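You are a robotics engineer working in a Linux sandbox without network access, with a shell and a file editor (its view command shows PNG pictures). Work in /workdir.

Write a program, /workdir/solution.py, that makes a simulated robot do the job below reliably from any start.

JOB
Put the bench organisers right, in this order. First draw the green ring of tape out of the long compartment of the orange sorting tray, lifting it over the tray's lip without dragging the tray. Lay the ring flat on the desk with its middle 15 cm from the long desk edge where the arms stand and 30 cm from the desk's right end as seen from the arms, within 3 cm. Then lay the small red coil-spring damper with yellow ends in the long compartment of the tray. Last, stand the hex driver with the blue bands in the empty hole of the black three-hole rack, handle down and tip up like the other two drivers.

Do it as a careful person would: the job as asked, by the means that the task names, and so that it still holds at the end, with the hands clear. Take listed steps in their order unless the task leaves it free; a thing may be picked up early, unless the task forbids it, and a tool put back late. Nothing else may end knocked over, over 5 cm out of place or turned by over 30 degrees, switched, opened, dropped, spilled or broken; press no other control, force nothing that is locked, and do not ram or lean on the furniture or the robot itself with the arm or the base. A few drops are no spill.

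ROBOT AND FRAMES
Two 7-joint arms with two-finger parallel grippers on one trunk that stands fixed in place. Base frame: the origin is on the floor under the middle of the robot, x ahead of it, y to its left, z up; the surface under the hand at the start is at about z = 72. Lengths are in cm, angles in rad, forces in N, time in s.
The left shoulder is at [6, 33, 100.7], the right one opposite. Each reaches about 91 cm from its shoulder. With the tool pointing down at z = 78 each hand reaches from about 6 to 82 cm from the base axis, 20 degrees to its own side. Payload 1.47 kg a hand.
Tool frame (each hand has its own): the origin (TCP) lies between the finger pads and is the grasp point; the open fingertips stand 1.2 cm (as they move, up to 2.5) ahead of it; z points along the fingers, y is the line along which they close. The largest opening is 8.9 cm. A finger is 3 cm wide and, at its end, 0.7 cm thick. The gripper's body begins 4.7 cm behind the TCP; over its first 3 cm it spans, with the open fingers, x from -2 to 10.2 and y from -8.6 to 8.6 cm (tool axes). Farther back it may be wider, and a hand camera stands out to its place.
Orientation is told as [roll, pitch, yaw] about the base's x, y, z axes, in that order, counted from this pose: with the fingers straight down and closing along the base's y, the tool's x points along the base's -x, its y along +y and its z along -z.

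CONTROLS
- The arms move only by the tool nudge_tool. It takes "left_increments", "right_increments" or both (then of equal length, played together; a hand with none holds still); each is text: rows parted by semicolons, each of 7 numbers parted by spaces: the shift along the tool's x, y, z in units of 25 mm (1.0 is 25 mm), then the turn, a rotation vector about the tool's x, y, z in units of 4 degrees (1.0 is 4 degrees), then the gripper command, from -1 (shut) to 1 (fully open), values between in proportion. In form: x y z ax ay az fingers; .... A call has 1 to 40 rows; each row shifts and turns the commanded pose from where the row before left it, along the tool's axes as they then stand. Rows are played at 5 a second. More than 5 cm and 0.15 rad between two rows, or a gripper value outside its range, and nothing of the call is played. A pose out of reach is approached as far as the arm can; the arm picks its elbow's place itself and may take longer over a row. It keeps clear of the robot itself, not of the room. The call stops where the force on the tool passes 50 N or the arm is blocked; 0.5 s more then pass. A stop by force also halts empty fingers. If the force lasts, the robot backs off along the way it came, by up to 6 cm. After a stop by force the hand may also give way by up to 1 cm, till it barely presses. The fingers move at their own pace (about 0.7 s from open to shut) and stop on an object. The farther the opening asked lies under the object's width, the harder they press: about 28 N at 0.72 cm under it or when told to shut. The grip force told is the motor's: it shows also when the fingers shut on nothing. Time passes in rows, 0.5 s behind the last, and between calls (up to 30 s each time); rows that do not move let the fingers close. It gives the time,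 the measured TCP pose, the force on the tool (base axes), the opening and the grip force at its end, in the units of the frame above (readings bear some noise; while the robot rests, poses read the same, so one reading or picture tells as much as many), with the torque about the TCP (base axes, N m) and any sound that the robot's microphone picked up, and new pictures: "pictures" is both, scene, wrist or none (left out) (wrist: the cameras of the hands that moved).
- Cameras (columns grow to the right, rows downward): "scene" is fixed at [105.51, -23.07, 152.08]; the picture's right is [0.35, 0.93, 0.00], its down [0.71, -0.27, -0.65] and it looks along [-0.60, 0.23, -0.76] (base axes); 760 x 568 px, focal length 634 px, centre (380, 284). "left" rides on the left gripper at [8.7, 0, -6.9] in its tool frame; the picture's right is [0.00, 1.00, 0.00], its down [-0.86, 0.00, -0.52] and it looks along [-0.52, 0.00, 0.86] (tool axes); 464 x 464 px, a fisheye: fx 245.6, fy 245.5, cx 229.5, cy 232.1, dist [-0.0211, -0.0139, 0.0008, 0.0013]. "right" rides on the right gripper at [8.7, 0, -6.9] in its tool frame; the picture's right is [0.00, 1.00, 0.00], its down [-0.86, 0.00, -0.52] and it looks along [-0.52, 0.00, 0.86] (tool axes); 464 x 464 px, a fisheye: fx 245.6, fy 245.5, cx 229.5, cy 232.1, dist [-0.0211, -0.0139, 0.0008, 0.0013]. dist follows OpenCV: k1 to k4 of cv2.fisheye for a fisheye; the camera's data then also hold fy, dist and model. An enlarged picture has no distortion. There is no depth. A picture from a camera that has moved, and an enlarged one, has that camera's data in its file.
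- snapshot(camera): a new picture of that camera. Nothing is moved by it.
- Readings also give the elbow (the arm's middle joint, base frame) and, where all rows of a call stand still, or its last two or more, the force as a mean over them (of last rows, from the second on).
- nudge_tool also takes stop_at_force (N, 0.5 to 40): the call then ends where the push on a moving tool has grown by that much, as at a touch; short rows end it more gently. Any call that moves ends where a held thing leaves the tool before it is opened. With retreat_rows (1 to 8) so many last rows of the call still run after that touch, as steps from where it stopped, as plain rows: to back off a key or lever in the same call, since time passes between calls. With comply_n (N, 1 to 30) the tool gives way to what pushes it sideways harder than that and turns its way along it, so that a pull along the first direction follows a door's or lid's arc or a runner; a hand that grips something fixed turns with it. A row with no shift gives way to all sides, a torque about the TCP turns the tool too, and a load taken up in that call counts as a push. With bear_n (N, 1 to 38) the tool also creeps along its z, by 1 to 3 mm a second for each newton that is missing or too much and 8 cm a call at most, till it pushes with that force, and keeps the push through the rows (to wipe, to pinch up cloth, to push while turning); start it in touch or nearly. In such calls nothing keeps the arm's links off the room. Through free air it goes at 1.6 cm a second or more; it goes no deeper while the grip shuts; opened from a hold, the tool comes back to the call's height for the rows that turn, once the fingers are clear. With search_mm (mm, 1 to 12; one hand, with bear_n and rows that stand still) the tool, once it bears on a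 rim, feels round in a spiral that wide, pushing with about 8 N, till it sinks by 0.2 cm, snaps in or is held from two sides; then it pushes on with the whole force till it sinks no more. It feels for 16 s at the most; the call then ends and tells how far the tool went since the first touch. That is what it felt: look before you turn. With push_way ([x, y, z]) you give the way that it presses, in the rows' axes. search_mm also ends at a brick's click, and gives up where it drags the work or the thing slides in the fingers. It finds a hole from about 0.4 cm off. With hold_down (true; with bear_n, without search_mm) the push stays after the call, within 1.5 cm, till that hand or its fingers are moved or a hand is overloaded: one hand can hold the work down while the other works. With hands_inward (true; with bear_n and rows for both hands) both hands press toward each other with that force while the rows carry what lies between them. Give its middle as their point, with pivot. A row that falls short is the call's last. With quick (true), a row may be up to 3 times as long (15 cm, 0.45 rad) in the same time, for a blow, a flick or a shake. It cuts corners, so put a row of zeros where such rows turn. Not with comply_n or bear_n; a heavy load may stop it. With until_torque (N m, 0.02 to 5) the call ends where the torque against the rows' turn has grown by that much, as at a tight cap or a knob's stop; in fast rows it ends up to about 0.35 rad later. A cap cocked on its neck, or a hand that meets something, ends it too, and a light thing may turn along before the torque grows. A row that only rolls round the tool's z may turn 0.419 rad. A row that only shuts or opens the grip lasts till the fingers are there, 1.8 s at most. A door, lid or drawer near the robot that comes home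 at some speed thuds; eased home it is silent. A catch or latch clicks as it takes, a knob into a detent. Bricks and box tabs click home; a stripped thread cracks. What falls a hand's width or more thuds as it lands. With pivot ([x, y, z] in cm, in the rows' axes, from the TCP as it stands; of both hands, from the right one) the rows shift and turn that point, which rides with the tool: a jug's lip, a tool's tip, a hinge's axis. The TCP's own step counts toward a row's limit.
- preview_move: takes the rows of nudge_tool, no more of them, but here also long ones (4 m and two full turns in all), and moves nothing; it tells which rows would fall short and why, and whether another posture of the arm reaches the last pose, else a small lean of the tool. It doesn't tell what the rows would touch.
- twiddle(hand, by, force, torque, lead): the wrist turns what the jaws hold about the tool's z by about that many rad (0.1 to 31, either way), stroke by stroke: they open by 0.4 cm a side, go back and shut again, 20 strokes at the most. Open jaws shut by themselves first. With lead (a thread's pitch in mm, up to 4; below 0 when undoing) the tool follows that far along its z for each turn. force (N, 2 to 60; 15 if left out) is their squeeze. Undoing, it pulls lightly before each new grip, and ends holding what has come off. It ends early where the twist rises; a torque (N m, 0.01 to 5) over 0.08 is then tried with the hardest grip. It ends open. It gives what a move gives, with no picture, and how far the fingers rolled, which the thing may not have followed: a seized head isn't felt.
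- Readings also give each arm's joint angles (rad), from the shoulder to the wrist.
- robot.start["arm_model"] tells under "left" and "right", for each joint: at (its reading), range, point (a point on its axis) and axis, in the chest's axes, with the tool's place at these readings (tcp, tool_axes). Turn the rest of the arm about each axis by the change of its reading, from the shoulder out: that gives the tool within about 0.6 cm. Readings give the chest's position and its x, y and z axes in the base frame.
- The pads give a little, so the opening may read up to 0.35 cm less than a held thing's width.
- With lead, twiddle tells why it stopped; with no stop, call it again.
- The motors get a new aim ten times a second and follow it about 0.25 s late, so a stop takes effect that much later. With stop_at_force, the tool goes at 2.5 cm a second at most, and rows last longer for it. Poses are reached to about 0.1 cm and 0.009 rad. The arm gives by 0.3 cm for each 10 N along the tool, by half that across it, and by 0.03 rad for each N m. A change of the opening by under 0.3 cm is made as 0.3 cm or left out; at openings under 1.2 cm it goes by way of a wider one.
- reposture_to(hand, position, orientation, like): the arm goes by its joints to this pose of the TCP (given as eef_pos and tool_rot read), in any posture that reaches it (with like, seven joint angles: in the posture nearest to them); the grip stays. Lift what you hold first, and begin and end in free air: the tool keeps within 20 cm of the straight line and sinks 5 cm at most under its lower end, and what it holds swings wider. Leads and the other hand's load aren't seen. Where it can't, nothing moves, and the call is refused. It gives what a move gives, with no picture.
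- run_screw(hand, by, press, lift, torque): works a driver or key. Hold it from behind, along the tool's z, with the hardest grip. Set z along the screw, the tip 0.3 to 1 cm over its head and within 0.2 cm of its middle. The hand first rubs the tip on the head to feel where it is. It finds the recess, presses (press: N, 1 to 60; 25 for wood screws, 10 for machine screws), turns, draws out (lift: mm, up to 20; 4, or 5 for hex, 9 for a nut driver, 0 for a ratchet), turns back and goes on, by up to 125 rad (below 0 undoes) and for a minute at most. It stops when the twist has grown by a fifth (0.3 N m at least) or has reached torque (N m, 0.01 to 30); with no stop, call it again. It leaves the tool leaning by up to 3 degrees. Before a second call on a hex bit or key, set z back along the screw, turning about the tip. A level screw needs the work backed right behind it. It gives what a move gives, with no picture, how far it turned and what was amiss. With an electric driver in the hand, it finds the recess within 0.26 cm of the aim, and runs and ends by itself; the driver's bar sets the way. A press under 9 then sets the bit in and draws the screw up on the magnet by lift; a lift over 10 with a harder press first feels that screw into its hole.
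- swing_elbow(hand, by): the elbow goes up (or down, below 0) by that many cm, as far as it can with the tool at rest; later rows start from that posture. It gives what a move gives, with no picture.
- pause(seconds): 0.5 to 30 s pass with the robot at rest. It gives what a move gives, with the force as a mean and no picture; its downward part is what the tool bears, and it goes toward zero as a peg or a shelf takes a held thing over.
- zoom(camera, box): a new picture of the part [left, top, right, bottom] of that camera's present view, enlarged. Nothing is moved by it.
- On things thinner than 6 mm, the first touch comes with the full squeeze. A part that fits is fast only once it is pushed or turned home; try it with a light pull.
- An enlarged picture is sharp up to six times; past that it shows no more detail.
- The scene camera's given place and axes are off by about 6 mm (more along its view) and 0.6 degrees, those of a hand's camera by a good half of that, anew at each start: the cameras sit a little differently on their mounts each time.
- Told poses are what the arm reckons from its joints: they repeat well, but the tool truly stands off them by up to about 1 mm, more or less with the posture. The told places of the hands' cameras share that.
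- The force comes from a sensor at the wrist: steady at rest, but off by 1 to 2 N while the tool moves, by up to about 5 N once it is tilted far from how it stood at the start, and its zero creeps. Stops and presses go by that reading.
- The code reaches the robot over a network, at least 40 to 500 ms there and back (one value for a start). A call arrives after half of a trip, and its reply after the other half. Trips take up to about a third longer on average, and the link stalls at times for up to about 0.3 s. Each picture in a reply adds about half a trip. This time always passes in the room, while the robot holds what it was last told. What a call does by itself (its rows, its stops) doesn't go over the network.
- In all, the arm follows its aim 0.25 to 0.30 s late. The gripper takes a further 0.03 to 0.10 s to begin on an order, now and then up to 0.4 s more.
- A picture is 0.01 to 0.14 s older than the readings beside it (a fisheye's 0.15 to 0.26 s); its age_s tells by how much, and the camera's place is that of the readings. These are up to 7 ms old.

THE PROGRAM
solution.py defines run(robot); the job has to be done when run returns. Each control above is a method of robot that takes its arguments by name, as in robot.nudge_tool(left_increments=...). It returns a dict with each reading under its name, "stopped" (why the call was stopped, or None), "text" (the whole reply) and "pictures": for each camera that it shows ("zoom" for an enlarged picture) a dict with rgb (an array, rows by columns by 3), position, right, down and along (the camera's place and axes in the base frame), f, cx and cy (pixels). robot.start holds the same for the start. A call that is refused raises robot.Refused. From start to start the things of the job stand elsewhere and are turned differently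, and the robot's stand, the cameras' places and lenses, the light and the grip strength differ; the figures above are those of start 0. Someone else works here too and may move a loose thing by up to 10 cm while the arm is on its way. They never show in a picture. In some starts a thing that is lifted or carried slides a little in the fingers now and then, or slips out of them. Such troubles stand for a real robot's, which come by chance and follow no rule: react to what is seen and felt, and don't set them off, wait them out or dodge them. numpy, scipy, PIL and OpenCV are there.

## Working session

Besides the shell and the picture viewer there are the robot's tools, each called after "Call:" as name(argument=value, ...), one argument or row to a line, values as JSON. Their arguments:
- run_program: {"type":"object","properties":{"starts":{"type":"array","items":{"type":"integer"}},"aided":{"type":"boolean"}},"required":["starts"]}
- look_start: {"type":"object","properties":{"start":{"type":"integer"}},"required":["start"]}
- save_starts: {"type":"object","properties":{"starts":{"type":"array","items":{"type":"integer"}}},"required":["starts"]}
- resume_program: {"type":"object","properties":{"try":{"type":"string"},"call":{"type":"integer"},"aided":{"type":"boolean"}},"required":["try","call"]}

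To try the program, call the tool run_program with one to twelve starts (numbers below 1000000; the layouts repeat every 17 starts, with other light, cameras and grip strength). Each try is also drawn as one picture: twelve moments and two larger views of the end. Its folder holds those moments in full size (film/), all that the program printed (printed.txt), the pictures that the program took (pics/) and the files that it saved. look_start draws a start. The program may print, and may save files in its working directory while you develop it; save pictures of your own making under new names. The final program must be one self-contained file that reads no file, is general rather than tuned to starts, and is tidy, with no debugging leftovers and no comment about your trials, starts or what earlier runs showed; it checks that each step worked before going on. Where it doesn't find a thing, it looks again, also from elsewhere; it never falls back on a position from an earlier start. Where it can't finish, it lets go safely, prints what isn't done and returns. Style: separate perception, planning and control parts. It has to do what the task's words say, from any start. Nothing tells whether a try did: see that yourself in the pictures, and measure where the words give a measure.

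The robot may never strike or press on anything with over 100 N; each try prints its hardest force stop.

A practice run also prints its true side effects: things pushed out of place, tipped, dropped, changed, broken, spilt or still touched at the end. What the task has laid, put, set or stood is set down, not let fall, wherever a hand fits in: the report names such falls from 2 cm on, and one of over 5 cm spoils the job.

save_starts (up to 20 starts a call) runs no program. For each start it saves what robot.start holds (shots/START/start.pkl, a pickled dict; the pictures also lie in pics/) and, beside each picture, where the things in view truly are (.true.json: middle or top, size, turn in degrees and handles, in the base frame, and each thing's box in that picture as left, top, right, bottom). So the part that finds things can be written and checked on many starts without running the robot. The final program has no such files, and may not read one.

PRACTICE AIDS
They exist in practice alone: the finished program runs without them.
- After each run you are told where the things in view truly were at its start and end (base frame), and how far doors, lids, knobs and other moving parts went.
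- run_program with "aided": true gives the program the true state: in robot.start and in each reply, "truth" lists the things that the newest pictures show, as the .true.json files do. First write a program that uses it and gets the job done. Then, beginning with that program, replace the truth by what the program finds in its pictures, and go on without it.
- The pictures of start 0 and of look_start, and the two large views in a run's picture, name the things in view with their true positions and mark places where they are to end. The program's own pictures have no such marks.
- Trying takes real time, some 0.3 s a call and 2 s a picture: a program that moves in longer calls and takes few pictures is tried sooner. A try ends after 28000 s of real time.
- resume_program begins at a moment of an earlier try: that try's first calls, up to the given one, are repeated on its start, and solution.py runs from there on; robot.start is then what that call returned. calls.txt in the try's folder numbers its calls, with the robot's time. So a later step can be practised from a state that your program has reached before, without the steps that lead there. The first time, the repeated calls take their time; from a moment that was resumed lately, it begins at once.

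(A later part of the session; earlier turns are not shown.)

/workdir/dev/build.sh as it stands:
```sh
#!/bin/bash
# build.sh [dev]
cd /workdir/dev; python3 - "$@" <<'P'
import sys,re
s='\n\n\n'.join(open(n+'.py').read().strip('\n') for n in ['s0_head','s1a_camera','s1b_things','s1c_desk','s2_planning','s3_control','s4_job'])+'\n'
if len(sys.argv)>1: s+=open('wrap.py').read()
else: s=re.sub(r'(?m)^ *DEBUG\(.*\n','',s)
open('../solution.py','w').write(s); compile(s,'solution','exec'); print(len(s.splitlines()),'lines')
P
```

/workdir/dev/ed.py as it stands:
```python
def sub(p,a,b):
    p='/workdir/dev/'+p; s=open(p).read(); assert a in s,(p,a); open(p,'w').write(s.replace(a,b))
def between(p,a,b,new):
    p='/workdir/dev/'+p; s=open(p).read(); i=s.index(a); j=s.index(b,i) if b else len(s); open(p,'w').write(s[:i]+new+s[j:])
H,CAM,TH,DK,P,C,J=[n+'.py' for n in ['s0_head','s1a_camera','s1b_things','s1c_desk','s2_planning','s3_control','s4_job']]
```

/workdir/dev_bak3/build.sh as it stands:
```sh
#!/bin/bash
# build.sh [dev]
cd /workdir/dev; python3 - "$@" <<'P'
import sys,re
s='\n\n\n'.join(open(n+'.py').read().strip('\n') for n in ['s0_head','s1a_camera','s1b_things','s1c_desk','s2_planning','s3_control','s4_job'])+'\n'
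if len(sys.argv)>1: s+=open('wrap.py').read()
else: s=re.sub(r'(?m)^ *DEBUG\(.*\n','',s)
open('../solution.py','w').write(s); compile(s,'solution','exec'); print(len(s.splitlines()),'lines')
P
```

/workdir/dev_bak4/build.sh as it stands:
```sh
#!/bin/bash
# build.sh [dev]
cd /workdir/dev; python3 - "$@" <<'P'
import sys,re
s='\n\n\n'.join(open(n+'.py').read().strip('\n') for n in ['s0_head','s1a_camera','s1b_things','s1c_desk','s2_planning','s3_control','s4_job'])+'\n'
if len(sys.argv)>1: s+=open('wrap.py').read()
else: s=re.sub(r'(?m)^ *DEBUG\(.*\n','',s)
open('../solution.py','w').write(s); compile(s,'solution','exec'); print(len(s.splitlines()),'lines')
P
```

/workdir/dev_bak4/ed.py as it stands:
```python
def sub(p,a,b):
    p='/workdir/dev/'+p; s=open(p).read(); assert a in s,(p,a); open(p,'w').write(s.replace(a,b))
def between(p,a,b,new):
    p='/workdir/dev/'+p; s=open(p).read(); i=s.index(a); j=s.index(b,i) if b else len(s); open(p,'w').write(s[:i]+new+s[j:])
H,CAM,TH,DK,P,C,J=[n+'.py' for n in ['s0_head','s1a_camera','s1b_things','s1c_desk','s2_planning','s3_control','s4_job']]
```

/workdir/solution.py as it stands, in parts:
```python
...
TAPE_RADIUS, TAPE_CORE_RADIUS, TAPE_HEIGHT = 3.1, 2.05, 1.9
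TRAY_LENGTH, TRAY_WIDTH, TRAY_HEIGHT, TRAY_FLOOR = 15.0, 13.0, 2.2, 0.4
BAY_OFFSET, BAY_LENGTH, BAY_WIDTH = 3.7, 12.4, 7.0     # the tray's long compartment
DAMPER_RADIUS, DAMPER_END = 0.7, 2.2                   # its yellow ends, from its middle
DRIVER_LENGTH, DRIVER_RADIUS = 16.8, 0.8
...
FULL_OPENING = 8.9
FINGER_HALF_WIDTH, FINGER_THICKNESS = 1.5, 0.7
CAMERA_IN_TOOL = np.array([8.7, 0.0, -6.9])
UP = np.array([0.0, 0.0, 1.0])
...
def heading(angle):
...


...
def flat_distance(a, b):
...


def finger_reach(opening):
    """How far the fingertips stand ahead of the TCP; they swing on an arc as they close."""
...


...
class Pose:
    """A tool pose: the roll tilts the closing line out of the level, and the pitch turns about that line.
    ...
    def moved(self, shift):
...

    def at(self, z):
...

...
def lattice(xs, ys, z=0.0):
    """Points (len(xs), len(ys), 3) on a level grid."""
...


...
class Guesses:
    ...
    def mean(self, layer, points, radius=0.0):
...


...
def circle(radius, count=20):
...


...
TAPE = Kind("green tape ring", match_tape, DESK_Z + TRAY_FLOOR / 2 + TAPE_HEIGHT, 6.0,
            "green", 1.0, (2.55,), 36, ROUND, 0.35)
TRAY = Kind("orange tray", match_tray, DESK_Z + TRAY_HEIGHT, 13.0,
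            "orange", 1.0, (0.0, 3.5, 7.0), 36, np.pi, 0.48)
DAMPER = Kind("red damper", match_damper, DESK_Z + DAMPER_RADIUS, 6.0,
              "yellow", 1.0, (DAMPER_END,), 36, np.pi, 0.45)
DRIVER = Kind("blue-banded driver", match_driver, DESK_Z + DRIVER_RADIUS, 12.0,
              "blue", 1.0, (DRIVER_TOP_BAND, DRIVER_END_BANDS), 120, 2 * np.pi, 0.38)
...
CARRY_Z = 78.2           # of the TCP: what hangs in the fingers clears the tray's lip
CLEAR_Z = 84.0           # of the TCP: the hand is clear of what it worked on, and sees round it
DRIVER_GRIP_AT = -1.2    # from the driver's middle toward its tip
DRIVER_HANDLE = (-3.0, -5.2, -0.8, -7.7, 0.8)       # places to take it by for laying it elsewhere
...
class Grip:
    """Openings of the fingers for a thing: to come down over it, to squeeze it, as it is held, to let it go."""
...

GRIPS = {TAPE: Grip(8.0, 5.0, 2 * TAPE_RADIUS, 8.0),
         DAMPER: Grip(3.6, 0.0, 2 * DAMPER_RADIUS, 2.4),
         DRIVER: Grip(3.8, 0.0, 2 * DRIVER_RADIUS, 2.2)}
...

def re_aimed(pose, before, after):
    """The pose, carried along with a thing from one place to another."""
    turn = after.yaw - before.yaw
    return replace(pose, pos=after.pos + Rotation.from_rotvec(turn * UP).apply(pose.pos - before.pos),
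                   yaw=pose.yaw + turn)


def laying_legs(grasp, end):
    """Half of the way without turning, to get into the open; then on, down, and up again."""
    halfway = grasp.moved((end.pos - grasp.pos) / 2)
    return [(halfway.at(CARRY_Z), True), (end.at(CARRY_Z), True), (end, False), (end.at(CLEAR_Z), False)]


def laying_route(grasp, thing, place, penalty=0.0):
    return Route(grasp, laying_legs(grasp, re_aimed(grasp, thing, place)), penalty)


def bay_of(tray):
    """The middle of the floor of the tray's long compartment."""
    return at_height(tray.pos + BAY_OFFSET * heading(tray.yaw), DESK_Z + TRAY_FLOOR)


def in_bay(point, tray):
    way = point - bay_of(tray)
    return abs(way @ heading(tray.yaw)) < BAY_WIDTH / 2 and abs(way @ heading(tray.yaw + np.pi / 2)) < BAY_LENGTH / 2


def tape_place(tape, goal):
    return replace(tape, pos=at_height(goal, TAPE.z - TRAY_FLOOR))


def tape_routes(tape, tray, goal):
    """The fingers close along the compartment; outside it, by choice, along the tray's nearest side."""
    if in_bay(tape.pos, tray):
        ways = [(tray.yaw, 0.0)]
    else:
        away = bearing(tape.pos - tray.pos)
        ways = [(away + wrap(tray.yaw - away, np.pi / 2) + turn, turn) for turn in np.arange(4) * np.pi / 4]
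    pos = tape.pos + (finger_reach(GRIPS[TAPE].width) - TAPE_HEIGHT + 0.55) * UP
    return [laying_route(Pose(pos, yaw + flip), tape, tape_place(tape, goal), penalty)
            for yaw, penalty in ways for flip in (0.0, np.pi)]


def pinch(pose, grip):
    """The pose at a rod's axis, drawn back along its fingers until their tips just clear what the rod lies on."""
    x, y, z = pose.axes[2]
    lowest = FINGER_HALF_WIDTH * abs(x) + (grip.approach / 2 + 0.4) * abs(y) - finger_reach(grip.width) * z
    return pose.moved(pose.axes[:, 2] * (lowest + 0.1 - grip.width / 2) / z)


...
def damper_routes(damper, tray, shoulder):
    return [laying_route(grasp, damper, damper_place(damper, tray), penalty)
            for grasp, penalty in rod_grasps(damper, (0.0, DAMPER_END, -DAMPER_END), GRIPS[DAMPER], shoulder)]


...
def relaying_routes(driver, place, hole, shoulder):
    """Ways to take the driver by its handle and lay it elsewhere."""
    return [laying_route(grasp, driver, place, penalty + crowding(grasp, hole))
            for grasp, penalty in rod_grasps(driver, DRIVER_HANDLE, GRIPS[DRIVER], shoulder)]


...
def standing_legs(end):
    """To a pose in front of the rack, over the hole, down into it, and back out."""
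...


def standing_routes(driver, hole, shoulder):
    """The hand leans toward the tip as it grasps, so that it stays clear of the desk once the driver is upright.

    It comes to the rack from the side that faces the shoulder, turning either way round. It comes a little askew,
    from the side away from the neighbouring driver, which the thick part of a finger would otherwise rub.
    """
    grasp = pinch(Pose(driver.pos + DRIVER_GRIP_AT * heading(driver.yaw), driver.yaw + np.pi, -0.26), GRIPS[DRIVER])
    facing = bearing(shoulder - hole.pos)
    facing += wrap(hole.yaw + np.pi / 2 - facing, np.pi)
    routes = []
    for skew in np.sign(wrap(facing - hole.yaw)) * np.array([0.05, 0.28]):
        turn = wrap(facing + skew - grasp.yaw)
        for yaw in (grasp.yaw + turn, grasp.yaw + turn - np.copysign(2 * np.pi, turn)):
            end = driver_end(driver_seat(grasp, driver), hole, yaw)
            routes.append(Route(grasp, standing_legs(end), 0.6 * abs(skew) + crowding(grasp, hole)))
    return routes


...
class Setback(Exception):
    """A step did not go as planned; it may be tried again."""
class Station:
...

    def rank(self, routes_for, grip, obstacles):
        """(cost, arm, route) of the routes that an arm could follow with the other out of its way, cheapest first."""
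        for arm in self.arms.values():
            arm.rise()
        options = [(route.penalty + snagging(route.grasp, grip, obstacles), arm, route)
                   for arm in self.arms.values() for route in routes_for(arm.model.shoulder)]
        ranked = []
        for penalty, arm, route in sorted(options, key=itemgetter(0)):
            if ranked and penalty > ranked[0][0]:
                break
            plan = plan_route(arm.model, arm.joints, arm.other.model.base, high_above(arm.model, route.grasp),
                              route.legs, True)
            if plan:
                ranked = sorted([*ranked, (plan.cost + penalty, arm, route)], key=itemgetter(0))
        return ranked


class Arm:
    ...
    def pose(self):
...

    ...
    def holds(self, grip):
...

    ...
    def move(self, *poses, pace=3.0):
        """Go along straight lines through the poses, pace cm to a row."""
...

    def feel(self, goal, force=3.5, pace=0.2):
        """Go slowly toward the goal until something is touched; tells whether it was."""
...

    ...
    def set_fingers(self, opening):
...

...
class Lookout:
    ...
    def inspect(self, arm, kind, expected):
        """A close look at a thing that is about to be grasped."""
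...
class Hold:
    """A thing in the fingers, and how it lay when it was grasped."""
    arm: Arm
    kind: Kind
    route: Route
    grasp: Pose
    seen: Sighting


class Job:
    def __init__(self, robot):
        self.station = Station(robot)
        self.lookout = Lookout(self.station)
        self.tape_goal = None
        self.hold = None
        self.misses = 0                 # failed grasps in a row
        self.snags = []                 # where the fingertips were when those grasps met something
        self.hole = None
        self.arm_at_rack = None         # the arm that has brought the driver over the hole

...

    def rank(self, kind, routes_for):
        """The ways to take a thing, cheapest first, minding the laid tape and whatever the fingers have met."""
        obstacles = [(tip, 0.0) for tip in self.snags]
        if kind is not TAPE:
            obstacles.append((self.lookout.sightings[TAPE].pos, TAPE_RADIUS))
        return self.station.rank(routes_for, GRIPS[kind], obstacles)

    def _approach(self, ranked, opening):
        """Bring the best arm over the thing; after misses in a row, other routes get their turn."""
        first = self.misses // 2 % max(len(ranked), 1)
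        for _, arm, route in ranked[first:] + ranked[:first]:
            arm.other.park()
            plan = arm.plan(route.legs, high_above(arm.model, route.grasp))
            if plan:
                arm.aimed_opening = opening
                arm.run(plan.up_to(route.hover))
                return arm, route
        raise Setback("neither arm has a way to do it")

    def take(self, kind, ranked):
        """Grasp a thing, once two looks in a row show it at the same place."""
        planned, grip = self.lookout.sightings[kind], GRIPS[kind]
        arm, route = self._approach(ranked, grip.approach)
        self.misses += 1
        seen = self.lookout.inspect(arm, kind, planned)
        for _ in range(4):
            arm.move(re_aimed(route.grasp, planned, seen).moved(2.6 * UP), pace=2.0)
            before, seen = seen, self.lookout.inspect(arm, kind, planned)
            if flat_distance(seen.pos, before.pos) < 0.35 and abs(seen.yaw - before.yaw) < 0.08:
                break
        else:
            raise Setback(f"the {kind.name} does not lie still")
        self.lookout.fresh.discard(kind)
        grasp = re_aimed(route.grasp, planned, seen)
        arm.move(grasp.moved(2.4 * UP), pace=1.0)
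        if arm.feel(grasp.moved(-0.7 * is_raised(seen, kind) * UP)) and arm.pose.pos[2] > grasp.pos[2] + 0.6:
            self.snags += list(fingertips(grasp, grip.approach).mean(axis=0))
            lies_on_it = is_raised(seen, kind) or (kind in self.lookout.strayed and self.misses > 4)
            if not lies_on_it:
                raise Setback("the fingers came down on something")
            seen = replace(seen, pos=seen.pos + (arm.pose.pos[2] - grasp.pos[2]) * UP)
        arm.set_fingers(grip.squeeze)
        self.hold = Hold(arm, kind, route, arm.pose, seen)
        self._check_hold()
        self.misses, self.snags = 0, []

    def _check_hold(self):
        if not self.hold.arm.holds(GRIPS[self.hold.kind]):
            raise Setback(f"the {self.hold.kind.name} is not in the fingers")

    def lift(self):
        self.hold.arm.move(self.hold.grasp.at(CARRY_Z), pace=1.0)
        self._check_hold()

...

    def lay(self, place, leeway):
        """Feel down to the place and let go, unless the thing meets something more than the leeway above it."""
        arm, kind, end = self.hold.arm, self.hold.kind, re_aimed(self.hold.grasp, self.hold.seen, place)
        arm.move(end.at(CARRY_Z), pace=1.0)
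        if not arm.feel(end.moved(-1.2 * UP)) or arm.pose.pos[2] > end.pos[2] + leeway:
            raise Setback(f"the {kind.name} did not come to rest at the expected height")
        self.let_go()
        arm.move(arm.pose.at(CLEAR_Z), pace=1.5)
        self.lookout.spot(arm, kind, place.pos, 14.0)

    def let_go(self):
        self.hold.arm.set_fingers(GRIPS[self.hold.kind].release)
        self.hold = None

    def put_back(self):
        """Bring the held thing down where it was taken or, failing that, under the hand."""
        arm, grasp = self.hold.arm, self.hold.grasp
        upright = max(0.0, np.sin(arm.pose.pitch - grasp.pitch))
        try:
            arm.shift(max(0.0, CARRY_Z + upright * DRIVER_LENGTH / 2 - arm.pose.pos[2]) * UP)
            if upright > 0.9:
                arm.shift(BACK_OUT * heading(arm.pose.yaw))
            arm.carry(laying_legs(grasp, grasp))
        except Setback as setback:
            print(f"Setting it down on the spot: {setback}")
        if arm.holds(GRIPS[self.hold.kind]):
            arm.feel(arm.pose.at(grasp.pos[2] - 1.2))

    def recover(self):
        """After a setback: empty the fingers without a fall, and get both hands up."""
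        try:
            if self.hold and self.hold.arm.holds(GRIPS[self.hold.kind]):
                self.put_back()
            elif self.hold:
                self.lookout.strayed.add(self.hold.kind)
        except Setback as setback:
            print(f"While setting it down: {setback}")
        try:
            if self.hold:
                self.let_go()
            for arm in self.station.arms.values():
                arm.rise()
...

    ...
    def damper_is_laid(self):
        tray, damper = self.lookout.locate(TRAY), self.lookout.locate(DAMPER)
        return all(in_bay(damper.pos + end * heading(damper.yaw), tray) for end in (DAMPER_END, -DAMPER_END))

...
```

```bash
cd /workdir/dev; python3 - <<'E'
from ed import *
sub(H,"FINGER_HALF_WIDTH, FINGER_THICKNESS = 1.5, 0.7","FINGER_HALF_WIDTH, FINGER_THICKNESS = 1.5, 1.6         # just above its thin end")
sub(H,"TRAY_LENGTH, TRAY_WIDTH, TRAY_HEIGHT, TRAY_FLOOR = 15.0, 13.0, 2.2, 0.4","TRAY_LENGTH, TRAY_WIDTH, TRAY_HEIGHT, TRAY_FLOOR, TRAY_WALL = 15.0, 13.0, 2.2, 0.4, 0.3")
between(P,"GRIPS = {TAPE","def re_aimed",'''ACROSS_TAPE = Grip(8.0, 5.0, 2 * TAPE_RADIUS, 8.0)
BY_TAPE_WALL = Grip(2.9, 0.0, 1.7, 2.9)        # one finger in the core, which it meets with its edges
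DAMPER_GRIP = Grip(3.6, 0.0, 2 * DAMPER_RADIUS, 2.4)
DRIVER_GRIP = Grip(3.8, 0.0, 2 * DRIVER_RADIUS, 2.2)


def lifted(grasp):
    return grasp.at(max(CARRY_Z, grasp.pos[2] + 3.0))


class Route:
    """A way to grasp a thing and take it somewhere."""

    def __init__(self, grasp, grip, onward, penalty):
        self.grasp, self.grip, self.penalty = grasp, grip, penalty
        self.hover, self.last = grasp.at(CLEAR_Z), onward[-1][0]
        self.legs = [(self.hover, True), (grasp, False), (lifted(grasp), False), *onward]


def fingertips(pose, opening):
    """The middles of the two fingers' ends."""
    side = (opening + FINGER_THICKNESS) / 2
    return pose.pos + lattice([0.0], [-side, side], finger_reach(opening))[0] @ pose.axes.T


def snagging(route, obstacles):
    """A penalty for fingers that would come down on obstacles or close on them; each is a set of points."""
    middle = fingertips(route.grasp, route.grip.approach).mean(axis=0)
    axes = np.column_stack([heading(route.grasp.yaw), heading(route.grasp.yaw + np.pi / 2)])
    extent = [FINGER_HALF_WIDTH, route.grip.approach / 2 + FINGER_THICKNESS]
    gaps = np.array([(np.abs((points - middle) @ axes) - extent).max(axis=-1).min() for points in obstacles])
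    return 7.0 * np.clip(0.45 - gaps, 0.0, None).sum()


def walls_of(tray):
    """Points along each of the tray's outer walls and dividers."""
    length, width = (TRAY_LENGTH - TRAY_WALL) / 2, (TRAY_WIDTH - TRAY_WALL) / 2
    lines = [((x, -width), (x, width)) for x in (-length, 0.0, length)]
    lines += [((-length, y), (length if y else 0.0, y)) for y in (-width, 0.0, width)]
    axes = np.array([heading(tray.yaw), heading(tray.yaw + np.pi / 2)])
    return [tray.pos + np.linspace(start, end, 40) @ axes for start, end in lines]


''')
between(P,"def laying_legs","def bay_of",'''def laying_legs(grasp, end):
    """Half of the way without turning, to get into the open; then on, down, and up again."""
    halfway, z = grasp.moved((end.pos - grasp.pos) / 2), lifted(grasp).pos[2]
    return [(halfway.at(z), True), (end.at(z), True), (end, False), (end.at(CLEAR_Z), False)]


def laying_route(grasp, grip, thing, place, penalty):
    return Route(grasp, grip, laying_legs(grasp, re_aimed(grasp, thing, place)), penalty)


''')
between(P,"def in_bay","def tape_place",'''def in_bay(point, tray, margin):
    way = point - bay_of(tray)
    return (abs(way @ heading(tray.yaw)) < BAY_WIDTH / 2 - margin
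            and abs(way @ heading(tray.yaw + np.pi / 2)) < BAY_LENGTH / 2 - margin)


''')
between(P,"def tape_routes","def pinch",'''def tape_routes(tape, tray, goal):
    """Ways to take the ring from any side: right across it or, where that lacks room, by its wall."""
    routes = []
    for grip, penalty in ((ACROSS_TAPE, 0.0), (BY_TAPE_WALL, 2.5)):
        pos = tape.pos + (finger_reach(grip.width) - TAPE_HEIGHT + 0.55) * UP
        for yaw in tray.yaw + np.arange(8) * np.pi / 4:
            grasp = Pose(pos + (TAPE_RADIUS - grip.width / 2) * heading(yaw + np.pi / 2), yaw)
            routes.append(laying_route(grasp, grip, tape, tape_place(tape, goal), penalty))
    return routes


''')
sub(P,"laying_route(grasp, damper, damper_place","laying_route(grasp, DAMPER_GRIP, damper, damper_place")
sub(P,"laying_route(grasp, driver, place,","laying_route(grasp, DRIVER_GRIP, driver, place,")
sub(P,"GRIPS[DAMPER]","DAMPER_GRIP"); sub(P,"GRIPS[DRIVER]","DRIVER_GRIP")
sub(P,"Route(grasp, standing_legs(end),","Route(grasp, DRIVER_GRIP, standing_legs(end),")
sub(P,"DRIVER_GRIP_AT","DRIVER_NECK")
sub(P,"DRIVER_NECK = -1.2    # from the driver's middle toward its tip","DRIVER_NECK = -1.2       # where it is held for standing it: from its middle toward its tip")
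sub(C,"def rank(self, routes_for, grip, obstacles)","def rank(self, routes_for, obstacles)")
sub(C,"snagging(route.grasp, grip, obstacles)","snagging(route, obstacles)")
between(J,"    def rank(self, kind","    def _approach",'''    def rank(self, kind, routes_for):
        """The ways to take a thing, cheapest first, minding the tray, the laid tape and what the fingers have met."""
        obstacles = [*walls_of(self.lookout.sightings[TRAY]), *self.snags]
        if kind is not TAPE:
            obstacles.append(self.lookout.sightings[TAPE].pos + circle(TAPE_RADIUS, 40))
        return self.station.rank(routes_for, obstacles)

''')
sub(J,"def _approach(self, ranked, opening)","def _approach(self, ranked)")
sub(J,"arm.aimed_opening = opening","arm.aimed_opening = route.grip.approach")
sub(J,'''        planned, grip = self.lookout.sightings[kind], GRIPS[kind]
        arm, route = self._approach(ranked, grip.approach)
        self.misses += 1
        seen = self.lookout.inspect(arm, kind, planned)
        for _ in range(4):
            arm.move(re_aimed(route.grasp, planned, seen).moved(2.6 * UP), pace=2.0)
            before, seen = seen, self.lookout.inspect(arm, kind, planned)
            if flat_distance(seen.pos, before.pos) < 0.35 and abs(seen.yaw - before.yaw) < 0.08:
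                break
        else:
            raise Setback(f"the {kind.name} does not lie still")
        self.lookout.fresh.discard(kind)
        grasp = re_aimed(route.grasp, planned, seen)
''','''        planned = self.lookout.sightings[kind]
        arm, route = self._approach(ranked)
        self.misses += 1
        seen = self._sight(arm, kind, route, planned)
        self.lookout.fresh.discard(kind)
        grasp, grip = re_aimed(route.grasp, planned, seen), route.grip
''')
sub(J,'''    def take(self, kind, ranked):
        """Grasp a thing, once two looks in a row show it at the same place."""
''','''    def _sight(self, arm, kind, route, planned):
        """Follow the thing with the hand just over it, until two looks in a row show it at the same place."""
        seen = self.lookout.inspect(arm, kind, planned)
        for _ in range(4):
            arm.move(re_aimed(route.grasp, planned, seen).moved(2.6 * UP), pace=2.0)
            before, seen = seen, self.lookout.inspect(arm, kind, planned)
            if flat_distance(seen.pos, before.pos) < 0.35 and abs(seen.yaw - before.yaw) < 0.08:
                return seen
        raise Setback(f"the {kind.name} does not lie still")

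    def take(self, kind, ranked):
        """Feel down round a thing and grasp it, and nothing else with it."""
''')
sub(J,"self.snags += list(fingertips(grasp, grip.approach).mean(axis=0))","self.snags += list(fingertips(grasp, grip.approach))")
sub(J,'''        arm.set_fingers(grip.squeeze)
''','''        arm.set_fingers(grip.squeeze)
        if arm.opening > grip.width + 0.17:
            self.snags += list(fingertips(grasp, grip.width))
            arm.set_fingers(grip.release)
            raise Setback(f"the fingers closed on more than the {kind.name}")
''')
sub(J,'''    grasp: Pose
    seen: Sighting
''','''    grasp: Pose
    seen: Sighting

    @property
    def is_firm(self):
        return self.arm.holds(self.route.grip)
''')
sub(J,"if not self.hold.arm.holds(GRIPS[self.hold.kind]):","if not self.hold.is_firm:")
sub(J,"self.hold.arm.move(self.hold.grasp.at(CARRY_Z), pace=1.0)","self.hold.arm.move(lifted(self.hold.grasp), pace=1.0)")
between(J,"    def lay(self, place","        self.let_go()\n        arm.move(arm.pose.at(CLEAR_Z)",'''    def lay(self, place, leeway):
        """Feel down to the place and let go, unless the thing meets something more than the leeway above it."""
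        arm, kind, grasp = self.hold.arm, self.hold.kind, self.hold.grasp
        end = re_aimed(grasp, self.hold.seen, place)
        arm.move(end.at(lifted(grasp).pos[2]), pace=1.0)
        if not arm.feel(end.moved(-1.2 * UP)) or arm.pose.pos[2] > max(end.pos[2], grasp.pos[2]) + leeway:
            raise Setback(f"the {kind.name} did not come to rest at the expected height")
''')
sub(J,"GRIPS[self.hold.kind].release","self.hold.route.grip.release")
sub(J,"CARRY_Z + upright *","lifted(grasp).pos[2] + upright *")
sub(J,"        if arm.holds(GRIPS[self.hold.kind]):","        if self.hold.is_firm:")
sub(J,"if self.hold and self.hold.arm.holds(GRIPS[self.hold.kind]):","if self.hold and self.hold.is_firm:")
sub(J,"in_bay(damper.pos + end * heading(damper.yaw), tray)","in_bay(damper.pos + end * heading(damper.yaw), tray, 0.3)")
sub(J,"# where the fingertips were when those grasps met something","# where the fingertips were when those grasps met something else")
E
grep -n "GRIPS\|FINGER_THICKNESS" s*.py; ./build.sh dev; cat >> ../solution.py <<'E'

_tr=tape_routes
def tape_routes(*a): return [r for r in _tr(*a) if r.grip is BY_TAPE_WALL]
Job.damper_is_laid=lambda self: True
Job.driver_is_stood=lambda self: True
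E
```

```text
s0_head.py:36:FINGER_HALF_WIDTH, FINGER_THICKNESS = 1.5, 1.6         # just above its thin end
s2_planning.py:236:    side = (opening + FINGER_THICKNESS) / 2
s2_planning.py:244:    extent = [FINGER_HALF_WIDTH, route.grip.approach / 2 + FINGER_THICKNESS]
1596 lines
```

Call:
run_program(
  starts=[0,5,13,8],
  aided=true,
)

```text
start 0: the program ran to its end; ended at 461 s after 265 calls; force stops 0; side effects: none; picture: runs/026_start0/film.png
truly, at the start (base frame, cm): insulating tape middle [43.7, 5.0, 73.3], turned -90.0 degrees; desk front top [37.0, 33.0, 72.0], turned -90.0 degrees; spare damper middle [49.5, 36.5, 72.7], turned -115.0 degrees; sorting tray top [43.7, 5.0, 72.4], turned -90.0 degrees; blue banded hex driver middle [35.4, -27.0, 72.8], turned -90.0 degrees; left rack hole top [68.0, -33.8, 72.4], turned -90.0 degrees; charger mode dial middle [69.2, 16.4, 77.0], turned to 35.0 degrees (shut -35.0, open 35.0); charger start button middle [69.2, 13.1, 76.2], slid to -0.0 (shut 0.0, open 0.2); balance board middle [63.5, 22.5, 72.8], turned -90.0 degrees; battery charger middle [72.0, 18.0, 74.6], turned -90.0 degrees; wheel nut middle [58.4, 27.6, 72.7], turned -30.0 degrees; wheel nut middle [56.6, 27.6, 72.7], turned -70.0 degrees; balance board lead middle [66.4, 26.3, 72.4]; parts dish middle [57.5, 28.4, 72.8], turned -90.0 degrees; cell checker middle [58.0, 6.0, 73.2], turned -98.0 degrees; wheel nut middle [58.4, 29.3, 72.7], turned -50.0 degrees
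truly, at the end (base frame, cm): insulating tape middle [43.9, 4.7, 73.3], turned -91.0 degrees; desk front top [37.0, 33.0, 72.0], turned -90.0 degrees; spare damper middle [49.5, 36.5, 72.7], turned -115.0 degrees; sorting tray top [43.6, 4.9, 72.4], turned -90.0 degrees; blue banded hex driver middle [35.4, -27.0, 72.8], turned -90.0 degrees; left rack hole top [68.0, -33.8, 72.4], turned -90.0 degrees; large sealing ring middle [58.6, 61.3, 72.9], turned -90.0 degrees; small sealing ring middle [60.9, 61.5, 73.0], turned -89.0 degrees; motor mount middle [60.0, 68.1, 73.2], turned -110.0 degrees; socket spanner middle [62.1, 64.7, 73.2], turned -125.0 degrees
truly, parts that move: charger mode dial turns from -35 (shut) to 35 (open) degrees: 35 at the start, 35 to 35 on the way, 35 at the end; charger start button slides from 0 (shut) to 2 (open) mm: -0 at the start, -0 to -0 on the way, -0 at the end; kitchen scale tare button slides from 0 (shut) to 2 (open) mm: -0 at the start, -0 to -0 on the way, -0 at the end
Setback: the fingers came down on something
Setback: the fingers came down on something
Setback: the fingers came down on something
Setback: the fingers came down on something
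Setback: the fingers came down on something
Setback: the fingers came down on something
Setback: the fingers closed on more than the green tape ring
Setback: the fingers came down on something
Setback: the fingers came down on something
Setback: the fingers came down on something
Setback: the fingers came down on something
Setback: the fingers came down on something
Not done: lay the tape ring on the desk; lay the damper in the tray; stand the driver in the rack

start 5: the program ran to its end; ended at 502 s after 259 calls; force stops 0; side effects: none; picture: runs/026_start5/film.png
truly, at the start (base frame, cm): insulating tape middle [43.7, 15.0, 73.3], turned -90.0 degrees; desk front top [37.0, 43.0, 72.0], turned -90.0 degrees; spare damper middle [42.1, 28.4, 72.7], turned 107.0 degrees; sorting tray top [43.7, 15.0, 72.4], turned -90.0 degrees; blue banded hex driver middle [35.4, -17.0, 72.8], turned -90.0 degrees; left rack hole top [68.0, -23.8, 72.4], turned -90.0 degrees; charger mode dial middle [69.2, 26.4, 77.0], turned to 35.0 degrees (shut -35.0, open 35.0); charger start button middle [69.2, 23.1, 76.2], slid to -0.0 (shut 0.0, open 0.2); cell checker middle [58.0, 16.0, 73.2], turned -98.0 degrees; balance board middle [63.5, 32.5, 72.8], turned -90.0 degrees; battery charger middle [72.0, 28.0, 74.6], turned -90.0 degrees; wheel nut middle [58.4, 37.6, 72.7], turned -30.0 degrees; wheel nut middle [56.6, 37.6, 72.7], turned -70.0 degrees; balance board lead middle [66.4, 36.3, 72.4]; parts dish middle [57.5, 38.4, 72.8], turned -90.0 degrees; wheel nut middle [58.4, 39.3, 72.7], turned -50.0 degrees
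truly, at the end (base frame, cm): insulating tape middle [43.6, 14.9, 73.3], turned -88.0 degrees; desk front top [37.0, 43.0, 72.0], turned -90.0 degrees; spare damper middle [42.1, 28.4, 72.7], turned 107.0 degrees; sorting tray top [43.7, 15.0, 72.4], turned -90.0 degrees; blue banded hex driver middle [35.4, -17.0, 72.8], turned -90.0 degrees; left rack hole top [68.0, -23.8, 72.4], turned -90.0 degrees; parts dish middle [57.5, 38.4, 72.8], turned -90.0 degrees; large sealing ring middle [58.6, 71.3, 72.9], turned -90.0 degrees
truly, parts that move: charger mode dial turns from -35 (shut) to 35 (open) degrees: 35 at the start, 35 to 35 on the way, 35 at the end; charger start button slides from 0 (shut) to 2 (open) mm: -0 at the start, -0 to -0 on the way, -0 at the end; kitchen scale tare button slides from 0 (shut) to 2 (open) mm: -0 at the start, -0 to -0 on the way, -0 at the end
Setback: the fingers came down on something
Setback: the fingers closed on more than the green tape ring
Setback: the fingers came down on something
Setback: the fingers came down on something
Setback: the fingers came down on something
Setback: the fingers closed on more than the green tape ring
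Setback: the fingers came down on something
Setback: the fingers came down on something
Setback: the fingers came down on something
Setback: the fingers came down on something
Setback: the fingers came down on something
Setback: the fingers came down on something
Not done: lay the tape ring on the desk; lay the damper in the tray; stand the driver in the rack

start 13: the program ran to its end; ended at 380 s after 257 calls; force stops 0; side effects: none; picture: runs/026_start13/film.png
truly, at the start (base frame, cm): insulating tape middle [38.7, 5.0, 73.3], turned -90.0 degrees; desk front top [32.0, 33.0, 72.0], turned -90.0 degrees; spare damper middle [23.5, 21.6, 72.7], turned 67.0 degrees; sorting tray top [38.7, 5.0, 72.4], turned -90.0 degrees; blue banded hex driver middle [30.4, -27.0, 72.8], turned -90.0 degrees; left rack hole top [63.0, -33.8, 72.4], turned -90.0 degrees; red banded hex driver middle [63.0, -37.0, 80.8], turned -90.0 degrees; silver banded hex driver middle [63.0, -40.2, 80.8], turned -90.0 degrees; bottle cap middle [62.5, -24.0, 82.7], turned -90.0 degrees; charger mode dial middle [64.2, 16.4, 77.0], turned to 35.0 degrees (shut -35.0, open 35.0); charger start button middle [64.2, 13.1, 76.2], slid to -0.0 (shut 0.0, open 0.2); cell checker middle [53.0, 6.0, 73.2], turned -98.0 degrees; driver rack middle [63.0, -37.0, 74.5], turned -90.0 degrees; shock oil bottle middle [62.5, -24.0, 77.6], turned -90.0 degrees; balance board middle [58.5, 22.5, 72.8], turned -90.0 degrees; battery charger middle [67.0, 18.0, 74.6], turned -90.0 degrees
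truly, at the end (base frame, cm): insulating tape middle [38.7, 5.4, 73.3], turned -90.0 degrees; desk front top [32.0, 33.0, 72.0], turned -90.0 degrees; spare damper middle [23.5, 21.6, 72.7], turned 67.0 degrees; sorting tray top [38.8, 5.1, 72.4], turned -90.0 degrees; blue banded hex driver middle [30.4, -27.0, 72.8], turned -90.0 degrees; left rack hole top [63.0, -33.8, 72.4], turned -90.0 degrees; large sealing ring middle [53.6, 61.3, 72.9], turned -90.0 degrees; motor mount middle [55.0, 68.1, 73.2], turned -110.0 degrees; socket spanner middle [57.1, 64.7, 73.2], turned -125.0 degrees; foam tape pad middle [55.5, 72.9, 73.2], turned -118.0 degrees; bag zip strip middle [61.1, 53.5, 72.5], turned -90.0 degrees; silver banded hex driver middle [63.0, -40.2, 80.8], turned -90.0 degrees; pinion gear middle [61.5, 65.0, 73.2], turned -90.0 degrees; red banded hex driver middle [63.0, -37.0, 80.8], turned -90.0 degrees; spares bag film middle [61.0, 71.2, 73.8], its own corners [[50.2, 88.5, 73.0], [50.2, 53.9, 72.5], [71.9, 53.9, 72.5], [71.9, 88.5, 73.0]], 93% lying open; wheel nut middle [51.6, 29.3, 72.7], turned -90.0 degrees
truly, parts that move: charger mode dial turns from -35 (shut) to 35 (open) degrees: 35 at the start, 35 to 35 on the way, 35 at the end; charger start button slides from 0 (shut) to 2 (open) mm: -0 at the start, -0 to -0 on the way, -0 at the end; kitchen scale tare button slides from 0 (shut) to 2 (open) mm: -0 at the start, -0 to -0 on the way, -0 at the end
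Setback: the fingers came down on something
Setback: the fingers came down on something
Setback: the fingers came down on something
Setback: the fingers closed on more than the green tape ring
Setback: the fingers came down on something
Setback: the fingers came down on something
Setback: the fingers came down on something
Setback: the fingers came down on something
Setback: the fingers came down on something
Setback: the fingers came down on something
Setback: the fingers came down on something
Setback: the fingers closed on more than the green tape ring
Not done: lay the tape ring on the desk; lay the damper in the tray; stand the driver in the rack

start 8: the program ran to its end; ended at 360 s after 255 calls; force stops 0; side effects: none; picture: runs/026_start8/film.png
truly, at the start (base frame, cm): insulating tape middle [38.7, 10.0, 73.3], turned -90.0 degrees; desk front top [32.0, 38.0, 72.0], turned -90.0 degrees; spare damper middle [27.5, 29.6, 72.7], turned 133.0 degrees; sorting tray top [38.7, 10.0, 72.4], turned -90.0 degrees; blue banded hex driver middle [30.4, -22.0, 72.8], turned -90.0 degrees; left rack hole top [63.0, -28.8, 72.4], turned -90.0 degrees; charger mode dial middle [64.2, 21.4, 77.0], turned to 35.0 degrees (shut -35.0, open 35.0); charger start button middle [64.2, 18.1, 76.2], slid to -0.0 (shut 0.0, open 0.2); battery charger middle [67.0, 23.0, 74.6], turned -90.0 degrees; balance board middle [58.5, 27.5, 72.8], turned -90.0 degrees; cell checker middle [53.0, 11.0, 73.2], turned -98.0 degrees; balance board lead middle [61.4, 31.3, 72.4]; measuring cup middle [62.5, 2.5, 75.0], turned -90.0 degrees; bottle cap middle [62.5, -19.0, 82.7], turned -90.0 degrees; charger mains plug middle [82.3, 12.0, 78.6], turned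 -90.0 degrees; wheel nut middle [53.4, 32.6, 72.7], turned -30.0 degrees
truly, at the end (base frame, cm): insulating tape middle [38.8, 9.9, 73.3], turned -90.0 degrees; desk front top [32.0, 38.0, 72.0], turned -90.0 degrees; spare damper middle [27.5, 29.6, 72.7], turned 133.0 degrees; sorting tray top [38.9, 10.1, 72.4], turned -90.0 degrees; blue banded hex driver middle [30.4, -22.0, 72.8], turned -90.0 degrees; left rack hole top [63.0, -28.8, 72.4], turned -90.0 degrees; large sealing ring middle [53.6, 66.3, 72.9], turned -90.0 degrees; socket spanner middle [57.1, 69.7, 73.2], turned -125.0 degrees; wheel nut middle [51.6, 34.3, 72.7], turned -90.0 degrees; motor mount middle [55.0, 73.1, 73.2], turned -110.0 degrees; bag zip strip middle [61.1, 58.5, 72.5], turned -90.0 degrees; wheel nut middle [51.6, 32.6, 72.7], turned -70.0 degrees; wheel nut middle [53.4, 34.3, 72.7], turned -50.0 degrees; parts dish middle [52.5, 33.4, 72.8], turned -90.0 degrees; wheel nut middle [53.4, 32.6, 72.7], turned -30.0 degrees; foam tape pad middle [55.5, 77.9, 73.2], turned -118.0 degrees
truly, parts that move: charger mode dial turns from -35 (shut) to 35 (open) degrees: 35 at the start, 35 to 35 on the way, 35 at the end; charger start button slides from 0 (shut) to 2 (open) mm: -0 at the start, -0 to -0 on the way, -0 at the end; kitchen scale tare button slides from 0 (shut) to 2 (open) mm: -0 at the start, -0 to -0 on the way, -0 at the end
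Setback: the fingers closed on more than the green tape ring
Setback: the fingers closed on more than the green tape ring
Setback: the fingers came down on something
Setback: the fingers came down on something
Setback: the fingers came down on something
Setback: the fingers came down on something
Setback: the fingers came down on something
Setback: the fingers closed on more than the green tape ring
Setback: the fingers came down on something
Setback: the fingers came down on something
Setback: the fingers came down on something
Setback: the fingers came down on something
Not done: lay the tape ring on the desk; lay the damper in the tray; stand the driver in the rack
```

```bash
cd /workdir/runs; for d in 026*; do echo == $d; grep -E "insp|\*|!!|rank|take/set|feel" $d/log.txt | head -24 | sed -E 's/\[[^]]*\] ([0-9.]+ [0-9.]+ lay)/\1/' | cut -c1-150; done
```

```text
== 026_start0
   rank 4 [(2.57, 'l', 2.5), (2.67, 'r', 2.5), (2.69, 'l', 2.5), (2.69, 'r', 2.5)] 1.017
   insp 12 green tape ring 1.0 [43.83  5.12 74.1 ] 308.0 err [0.13 0.12]
   insp 13 green tape ring 0.85 [43.91  5.18 74.1 ] 308.0 err [0.21 0.18]
nud l [43.9  7.4 76.8] 2.88 31.3 lay_tape/take/feel stopped in row 8 (left hand): the force on the tool changed by as much as was asked; the commanded
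   !! Setback: the fingers came down on something
   rank 2 [(10.32, 'l', 2.5), (10.38, 'r', 2.5)] 0.569
   insp 16 green tape ring 0.955 [43.66  4.99 74.1 ] 308.0 err [-0.04  0.09]
   insp 17 green tape ring 0.647 [43.63  5.01 74.1 ] 308.0 err [-0.07  0.11]
nud l [43.6  2.7 76.8] 2.91 59.0 lay_tape/take/feel stopped in row 7 (left hand): the force on the tool changed by as much as was asked; the commanded
   !! Setback: the fingers came down on something
   rank 2 [(26.12, 'r', 2.5), (26.12, 'l', 2.5)] 0.543
   insp 20 green tape ring 0.99 [43.79  4.92 74.1 ] 308.0 err [-0.01  0.02]
   insp 21 green tape ring 0.759 [43.76  4.88 74.1 ] 308.0 err [-0.04 -0.02]
nud l [45.4  3.3 76.7] 2.85 93.4 lay_tape/take/feel stopped in row 8 (left hand): the force on the tool changed by as much as was asked; the commanded
   !! Setback: the fingers came down on something
   rank 2 [(35.96, 'l', 2.5), (36.02, 'r', 2.5)] 0.571
   insp 24 green tape ring 0.959 [44.39  4.75 74.1 ] 308.0 err [ 0.59 -0.05]
   insp 25 green tape ring 0.589 [44.44  4.74 74.1 ] 308.0 err [ 0.64 -0.06]
nud r [44.5  2.5 76.8] 2.88 133.9 lay_tape/take/feel stopped in row 6 (right hand): the force on the tool changed by as much as was asked; the command
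   !! Setback: the fingers came down on something
   rank 2 [(44.45, 'l', 2.5), (44.58, 'r', 2.5)] 0.605
   insp 28 green tape ring 0.999 [43.75  5.   74.1 ] 308.0 err [-0.05  0.2 ]
   insp 29 green tape ring 0.868 [43.7   4.99 74.1 ] 308.0 err [-0.1   0.19]
nud l [42.   3.4 76.8] 2.91 173.0 lay_tape/take/feel stopped in row 7 (left hand): the force on the tool changed by as much as was asked; the commande
== 026_start13
   rank 4 [(2.58, 'l', 2.5), (2.62, 'r', 2.5), (2.68, 'l', 2.5), (2.7, 'r', 2.5)] 1.183
   insp 7 green tape ring 1.0 [38.54  5.04 74.1 ] 311.2 err [-0.16  0.04]
   insp 8 green tape ring 0.851 [38.36  5.09 74.1 ] 311.2 err [-0.34  0.09]
nud l [38.3  7.3 76.8] 2.87 21.0 lay_tape/take/feel stopped in row 7 (left hand): the force on the tool changed by as much as was asked; the commanded
   !! Setback: the fingers came down on something
   rank 2 [(9.62, 'l', 2.5), (9.68, 'r', 2.5)] 0.571
   insp 11 green tape ring 0.946 [38.85  4.66 74.1 ] 311.2 err [ 0.15 -0.34]
   insp 12 green tape ring 0.681 [38.97  4.61 74.1 ] 311.2 err [ 0.27 -0.39]
nud l [39.   2.3 76.8] 2.97 44.0 lay_tape/take/feel stopped in row 7 (left hand): the force on the tool changed by as much as was asked; the commanded
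   !! Setback: the fingers came down on something
   rank 2 [(24.95, 'r', 2.5), (24.96, 'l', 2.5)] 0.67
   insp 15 green tape ring 0.986 [39.01  4.75 74.1 ] 311.2 err [ 0.21 -0.15]
   insp 16 green tape ring 0.655 [39.15  4.89 74.1 ] 311.2 err [ 0.35 -0.01]
nud l [40.8  3.3 76.8] 2.87 74.0 lay_tape/take/feel stopped in row 7 (left hand): the force on the tool changed by as much as was asked; the commanded
   !! Setback: the fingers came down on something
   rank 2 [(34.65, 'l', 2.5), (34.71, 'r', 2.5)] 0.632
   insp 19 green tape ring 0.978 [38.91  4.85 74.1 ] 311.2 err [ 0.01 -0.05]
   insp 20 green tape ring 0.712 [38.84  4.88 74.1 ] 311.2 err [-0.06 -0.02]
nud r [38.8  2.7 75.3] 2.87 108.9 lay_tape/take/feel 
nud r [38.7  2.7 75.3] 2.11 110.0 lay_tape/take/set_fingers 
   *held insulating tape [-0.05 -2.02  1.85] -89.0 0 2.11 110.0
nud r [38.7  2.7 75.3] 2.9 111.0 lay_tape/take/set_fingers 
   !! Setback: the fingers closed on more than the green tape ring
   rank 2 [(43.88, 'l', 2.5), (43.98, 'r', 2.5)] 0.616
== 026_start5
   rank 4 [(2.62, 'r', 2.5), (2.67, 'l', 2.5), (2.7, 'r', 2.5), (2.94, 'l', 2.5)] 1.005
   insp 10 green tape ring 0.967 [43.59 15.16 74.1 ] 52.5 err [-0.11  0.16]
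   insp 11 green tape ring 0.627 [43.39 15.26 74.1 ] 52.5 err [-0.31  0.26]
nud r [43.4 17.6 76.8] 2.88 34.9 lay_tape/take/feel stopped in row 7 (right hand): the force on the tool changed by as much as was asked; the commande
   !! Setback: the fingers came down on something
   rank 2 [(9.64, 'l', 2.5), (9.72, 'r', 2.5)] 0.494
   insp 14 green tape ring 0.971 [43.6  15.21 74.1 ] 52.5 err [-0.1   0.21]
   insp 15 green tape ring 0.687 [43.67 15.16 74.1 ] 52.5 err [-0.03  0.16]
nud l [43.7 13.  75.3] 2.88 74.6 lay_tape/take/feel 
nud l [43.7 13.  75.3] 2.11 76.0 lay_tape/take/set_fingers 
   *held insulating tape [ 0.   -1.94  1.9 ] -89.0 0 2.11 76.0
nud l [43.7 13.  75.3] 2.92 77.5 lay_tape/take/set_fingers 
   !! Setback: the fingers closed on more than the green tape ring
   rank 2 [(26.28, 'r', 2.5), (26.49, 'l', 2.5)] 0.596
   insp 18 green tape ring 0.999 [43.85 14.99 74.1 ] 52.5 err [0.15 0.09]
   insp 19 green tape ring 0.877 [43.78 15.05 74.1 ] 52.5 err [0.08 0.15]
nud l [43.8 17.2 76.6] 2.88 110.1 lay_tape/take/feel stopped in row 9 (left hand): the force on the tool changed by as much as was asked; the commande
   !! Setback: the fingers came down on something
   rank 2 [(32.73, 'l', 2.5), (32.75, 'r', 2.5)] 0.549
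   insp 22 green tape ring 0.926 [44.09 14.88 74.1 ] 52.5 err [ 0.39 -0.12]
   insp 23 green tape ring 0.643 [44.27 14.95 74.1 ] 52.5 err [ 0.57 -0.05]
nud r [45.9 13.5 76.8] 2.92 145.7 lay_tape/take/feel stopped in row 8 (right hand): the force on the tool changed by as much as was asked; the command
   !! Setback: the fingers came down on something
   rank 2 [(44.75, 'r', 2.5), (45.26, 'l', 2.5)] 0.529
== 026_start8
   rank 4 [(2.56, 'l', 2.5), (2.6, 'r', 2.5), (2.7, 'l', 2.5), (2.7, 'r', 2.5)] 0.976
   insp 7 green tape ring 0.999 [38.76  9.95 74.1 ] 41.9 err [ 0.06 -0.05]
   insp 8 green tape ring 0.858 [38.67  9.9  74.1 ] 41.9 err [-0.03 -0.1 ]
nud l [38.6 12.1 75.3] 2.89 20.3 lay_tape/take/feel 
nud l [38.6 12.1 75.4] 2.12 21.2 lay_tape/take/set_fingers 
   *held insulating tape [-0.03 -2.    2.05] -91.0 0 2.12 21.2
nud l [38.6 12.1 75.3] 2.92 22.2 lay_tape/take/set_fingers 
   !! Setback: the fingers closed on more than the green tape ring
   rank 2 [(6.75, 'l', 2.5), (6.81, 'r', 2.5)] 0.529
   insp 11 green tape ring 0.991 [38.48 10.22 74.1 ] 41.9 err [-0.12  0.12]
   insp 12 green tape ring 0.699 [38.54 10.18 74.1 ] 41.9 err [-0.06  0.08]
nud l [38.6  7.9 75.3] 2.89 45.9 lay_tape/take/feel 
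nud l [38.6  7.9 75.3] 2.12 46.9 lay_tape/take/set_fingers 
nud l [38.6  7.9 75.3] 2.92 47.9 lay_tape/take/set_fingers 
   !! Setback: the fingers closed on more than the green tape ring
   rank 2 [(25.28, 'r', 2.5), (25.28, 'l', 2.5)] 0.529
   insp 15 green tape ring 0.998 [38.43 10.12 74.1 ] 41.9 err [-0.07  0.12]
   insp 16 green tape ring 0.808 [38.59 10.09 74.1 ] 41.9 err [0.09 0.09]
nud l [40.2  8.4 76.8] 2.83 75.2 lay_tape/take/feel stopped in row 7 (left hand): the force on the tool changed by as much as was asked; the commanded
   !! Setback: the fingers came down on something
   rank 2 [(31.19, 'l', 2.5), (31.33, 'r', 2.5)] 0.605
   insp 19 green tape ring 0.939 [38.88 10.14 74.1 ] 41.9 err [0.38 0.14]
   insp 20 green tape ring 0.773 [38.79 10.17 74.1 ] 41.9 err [0.29 0.17]
nud r [37.2  8.6 76.4] 2.89 108.7 lay_tape/take/feel stopped in row 9 (right hand): the force on the tool changed by as much as was asked; the command
```

```bash
cd /workdir/dev; python3 - <<'E'
from ed import *
between(P,"def tape_routes","def pinch",'''def tape_routes(tape, tray, goal):
    """Ways to take the ring from any side: right across it or, where that lacks room, by its wall.

    The core is too narrow for a finger's whole end, so for the wall the hand leans and dips only a corner into it.
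    """
    ways = [(ACROSS_TAPE, 0.0, [0.0, 0.0], 1.35, 0.0)]      # grip, lean, the ring's middle in the hand, depth, penalty
    ways += [(BY_TAPE_WALL, np.pi / 4, [-FINGER_HALF_WIDTH, aside], 1.15, 2.5) for aside in (2.25, -2.25)]
    routes = []
    for grip, lean, middle, depth, penalty in ways:
        for yaw in tray.yaw + np.arange(8) * np.pi / 4:
            pose = Pose(tape.pos - depth * UP, yaw, lean)
            grasp = pose.moved(-pose.axes @ [*middle, finger_reach(grip.width)])
            routes.append(laying_route(grasp, grip, tape, tape_place(tape, goal), penalty))
    return routes


''')
sub(P,"        # one finger in the core, which it meets with its edges","")
E
./build.sh dev; cat >> ../solution.py <<'E'

_tr=tape_routes
def tape_routes(*a): return [r for r in _tr(*a) if r.grip is BY_TAPE_WALL]
Job.damper_is_laid=lambda self: True
Job.driver_is_stood=lambda self: True
ATTEMPTS=4
E
```

```text
1601 lines
```

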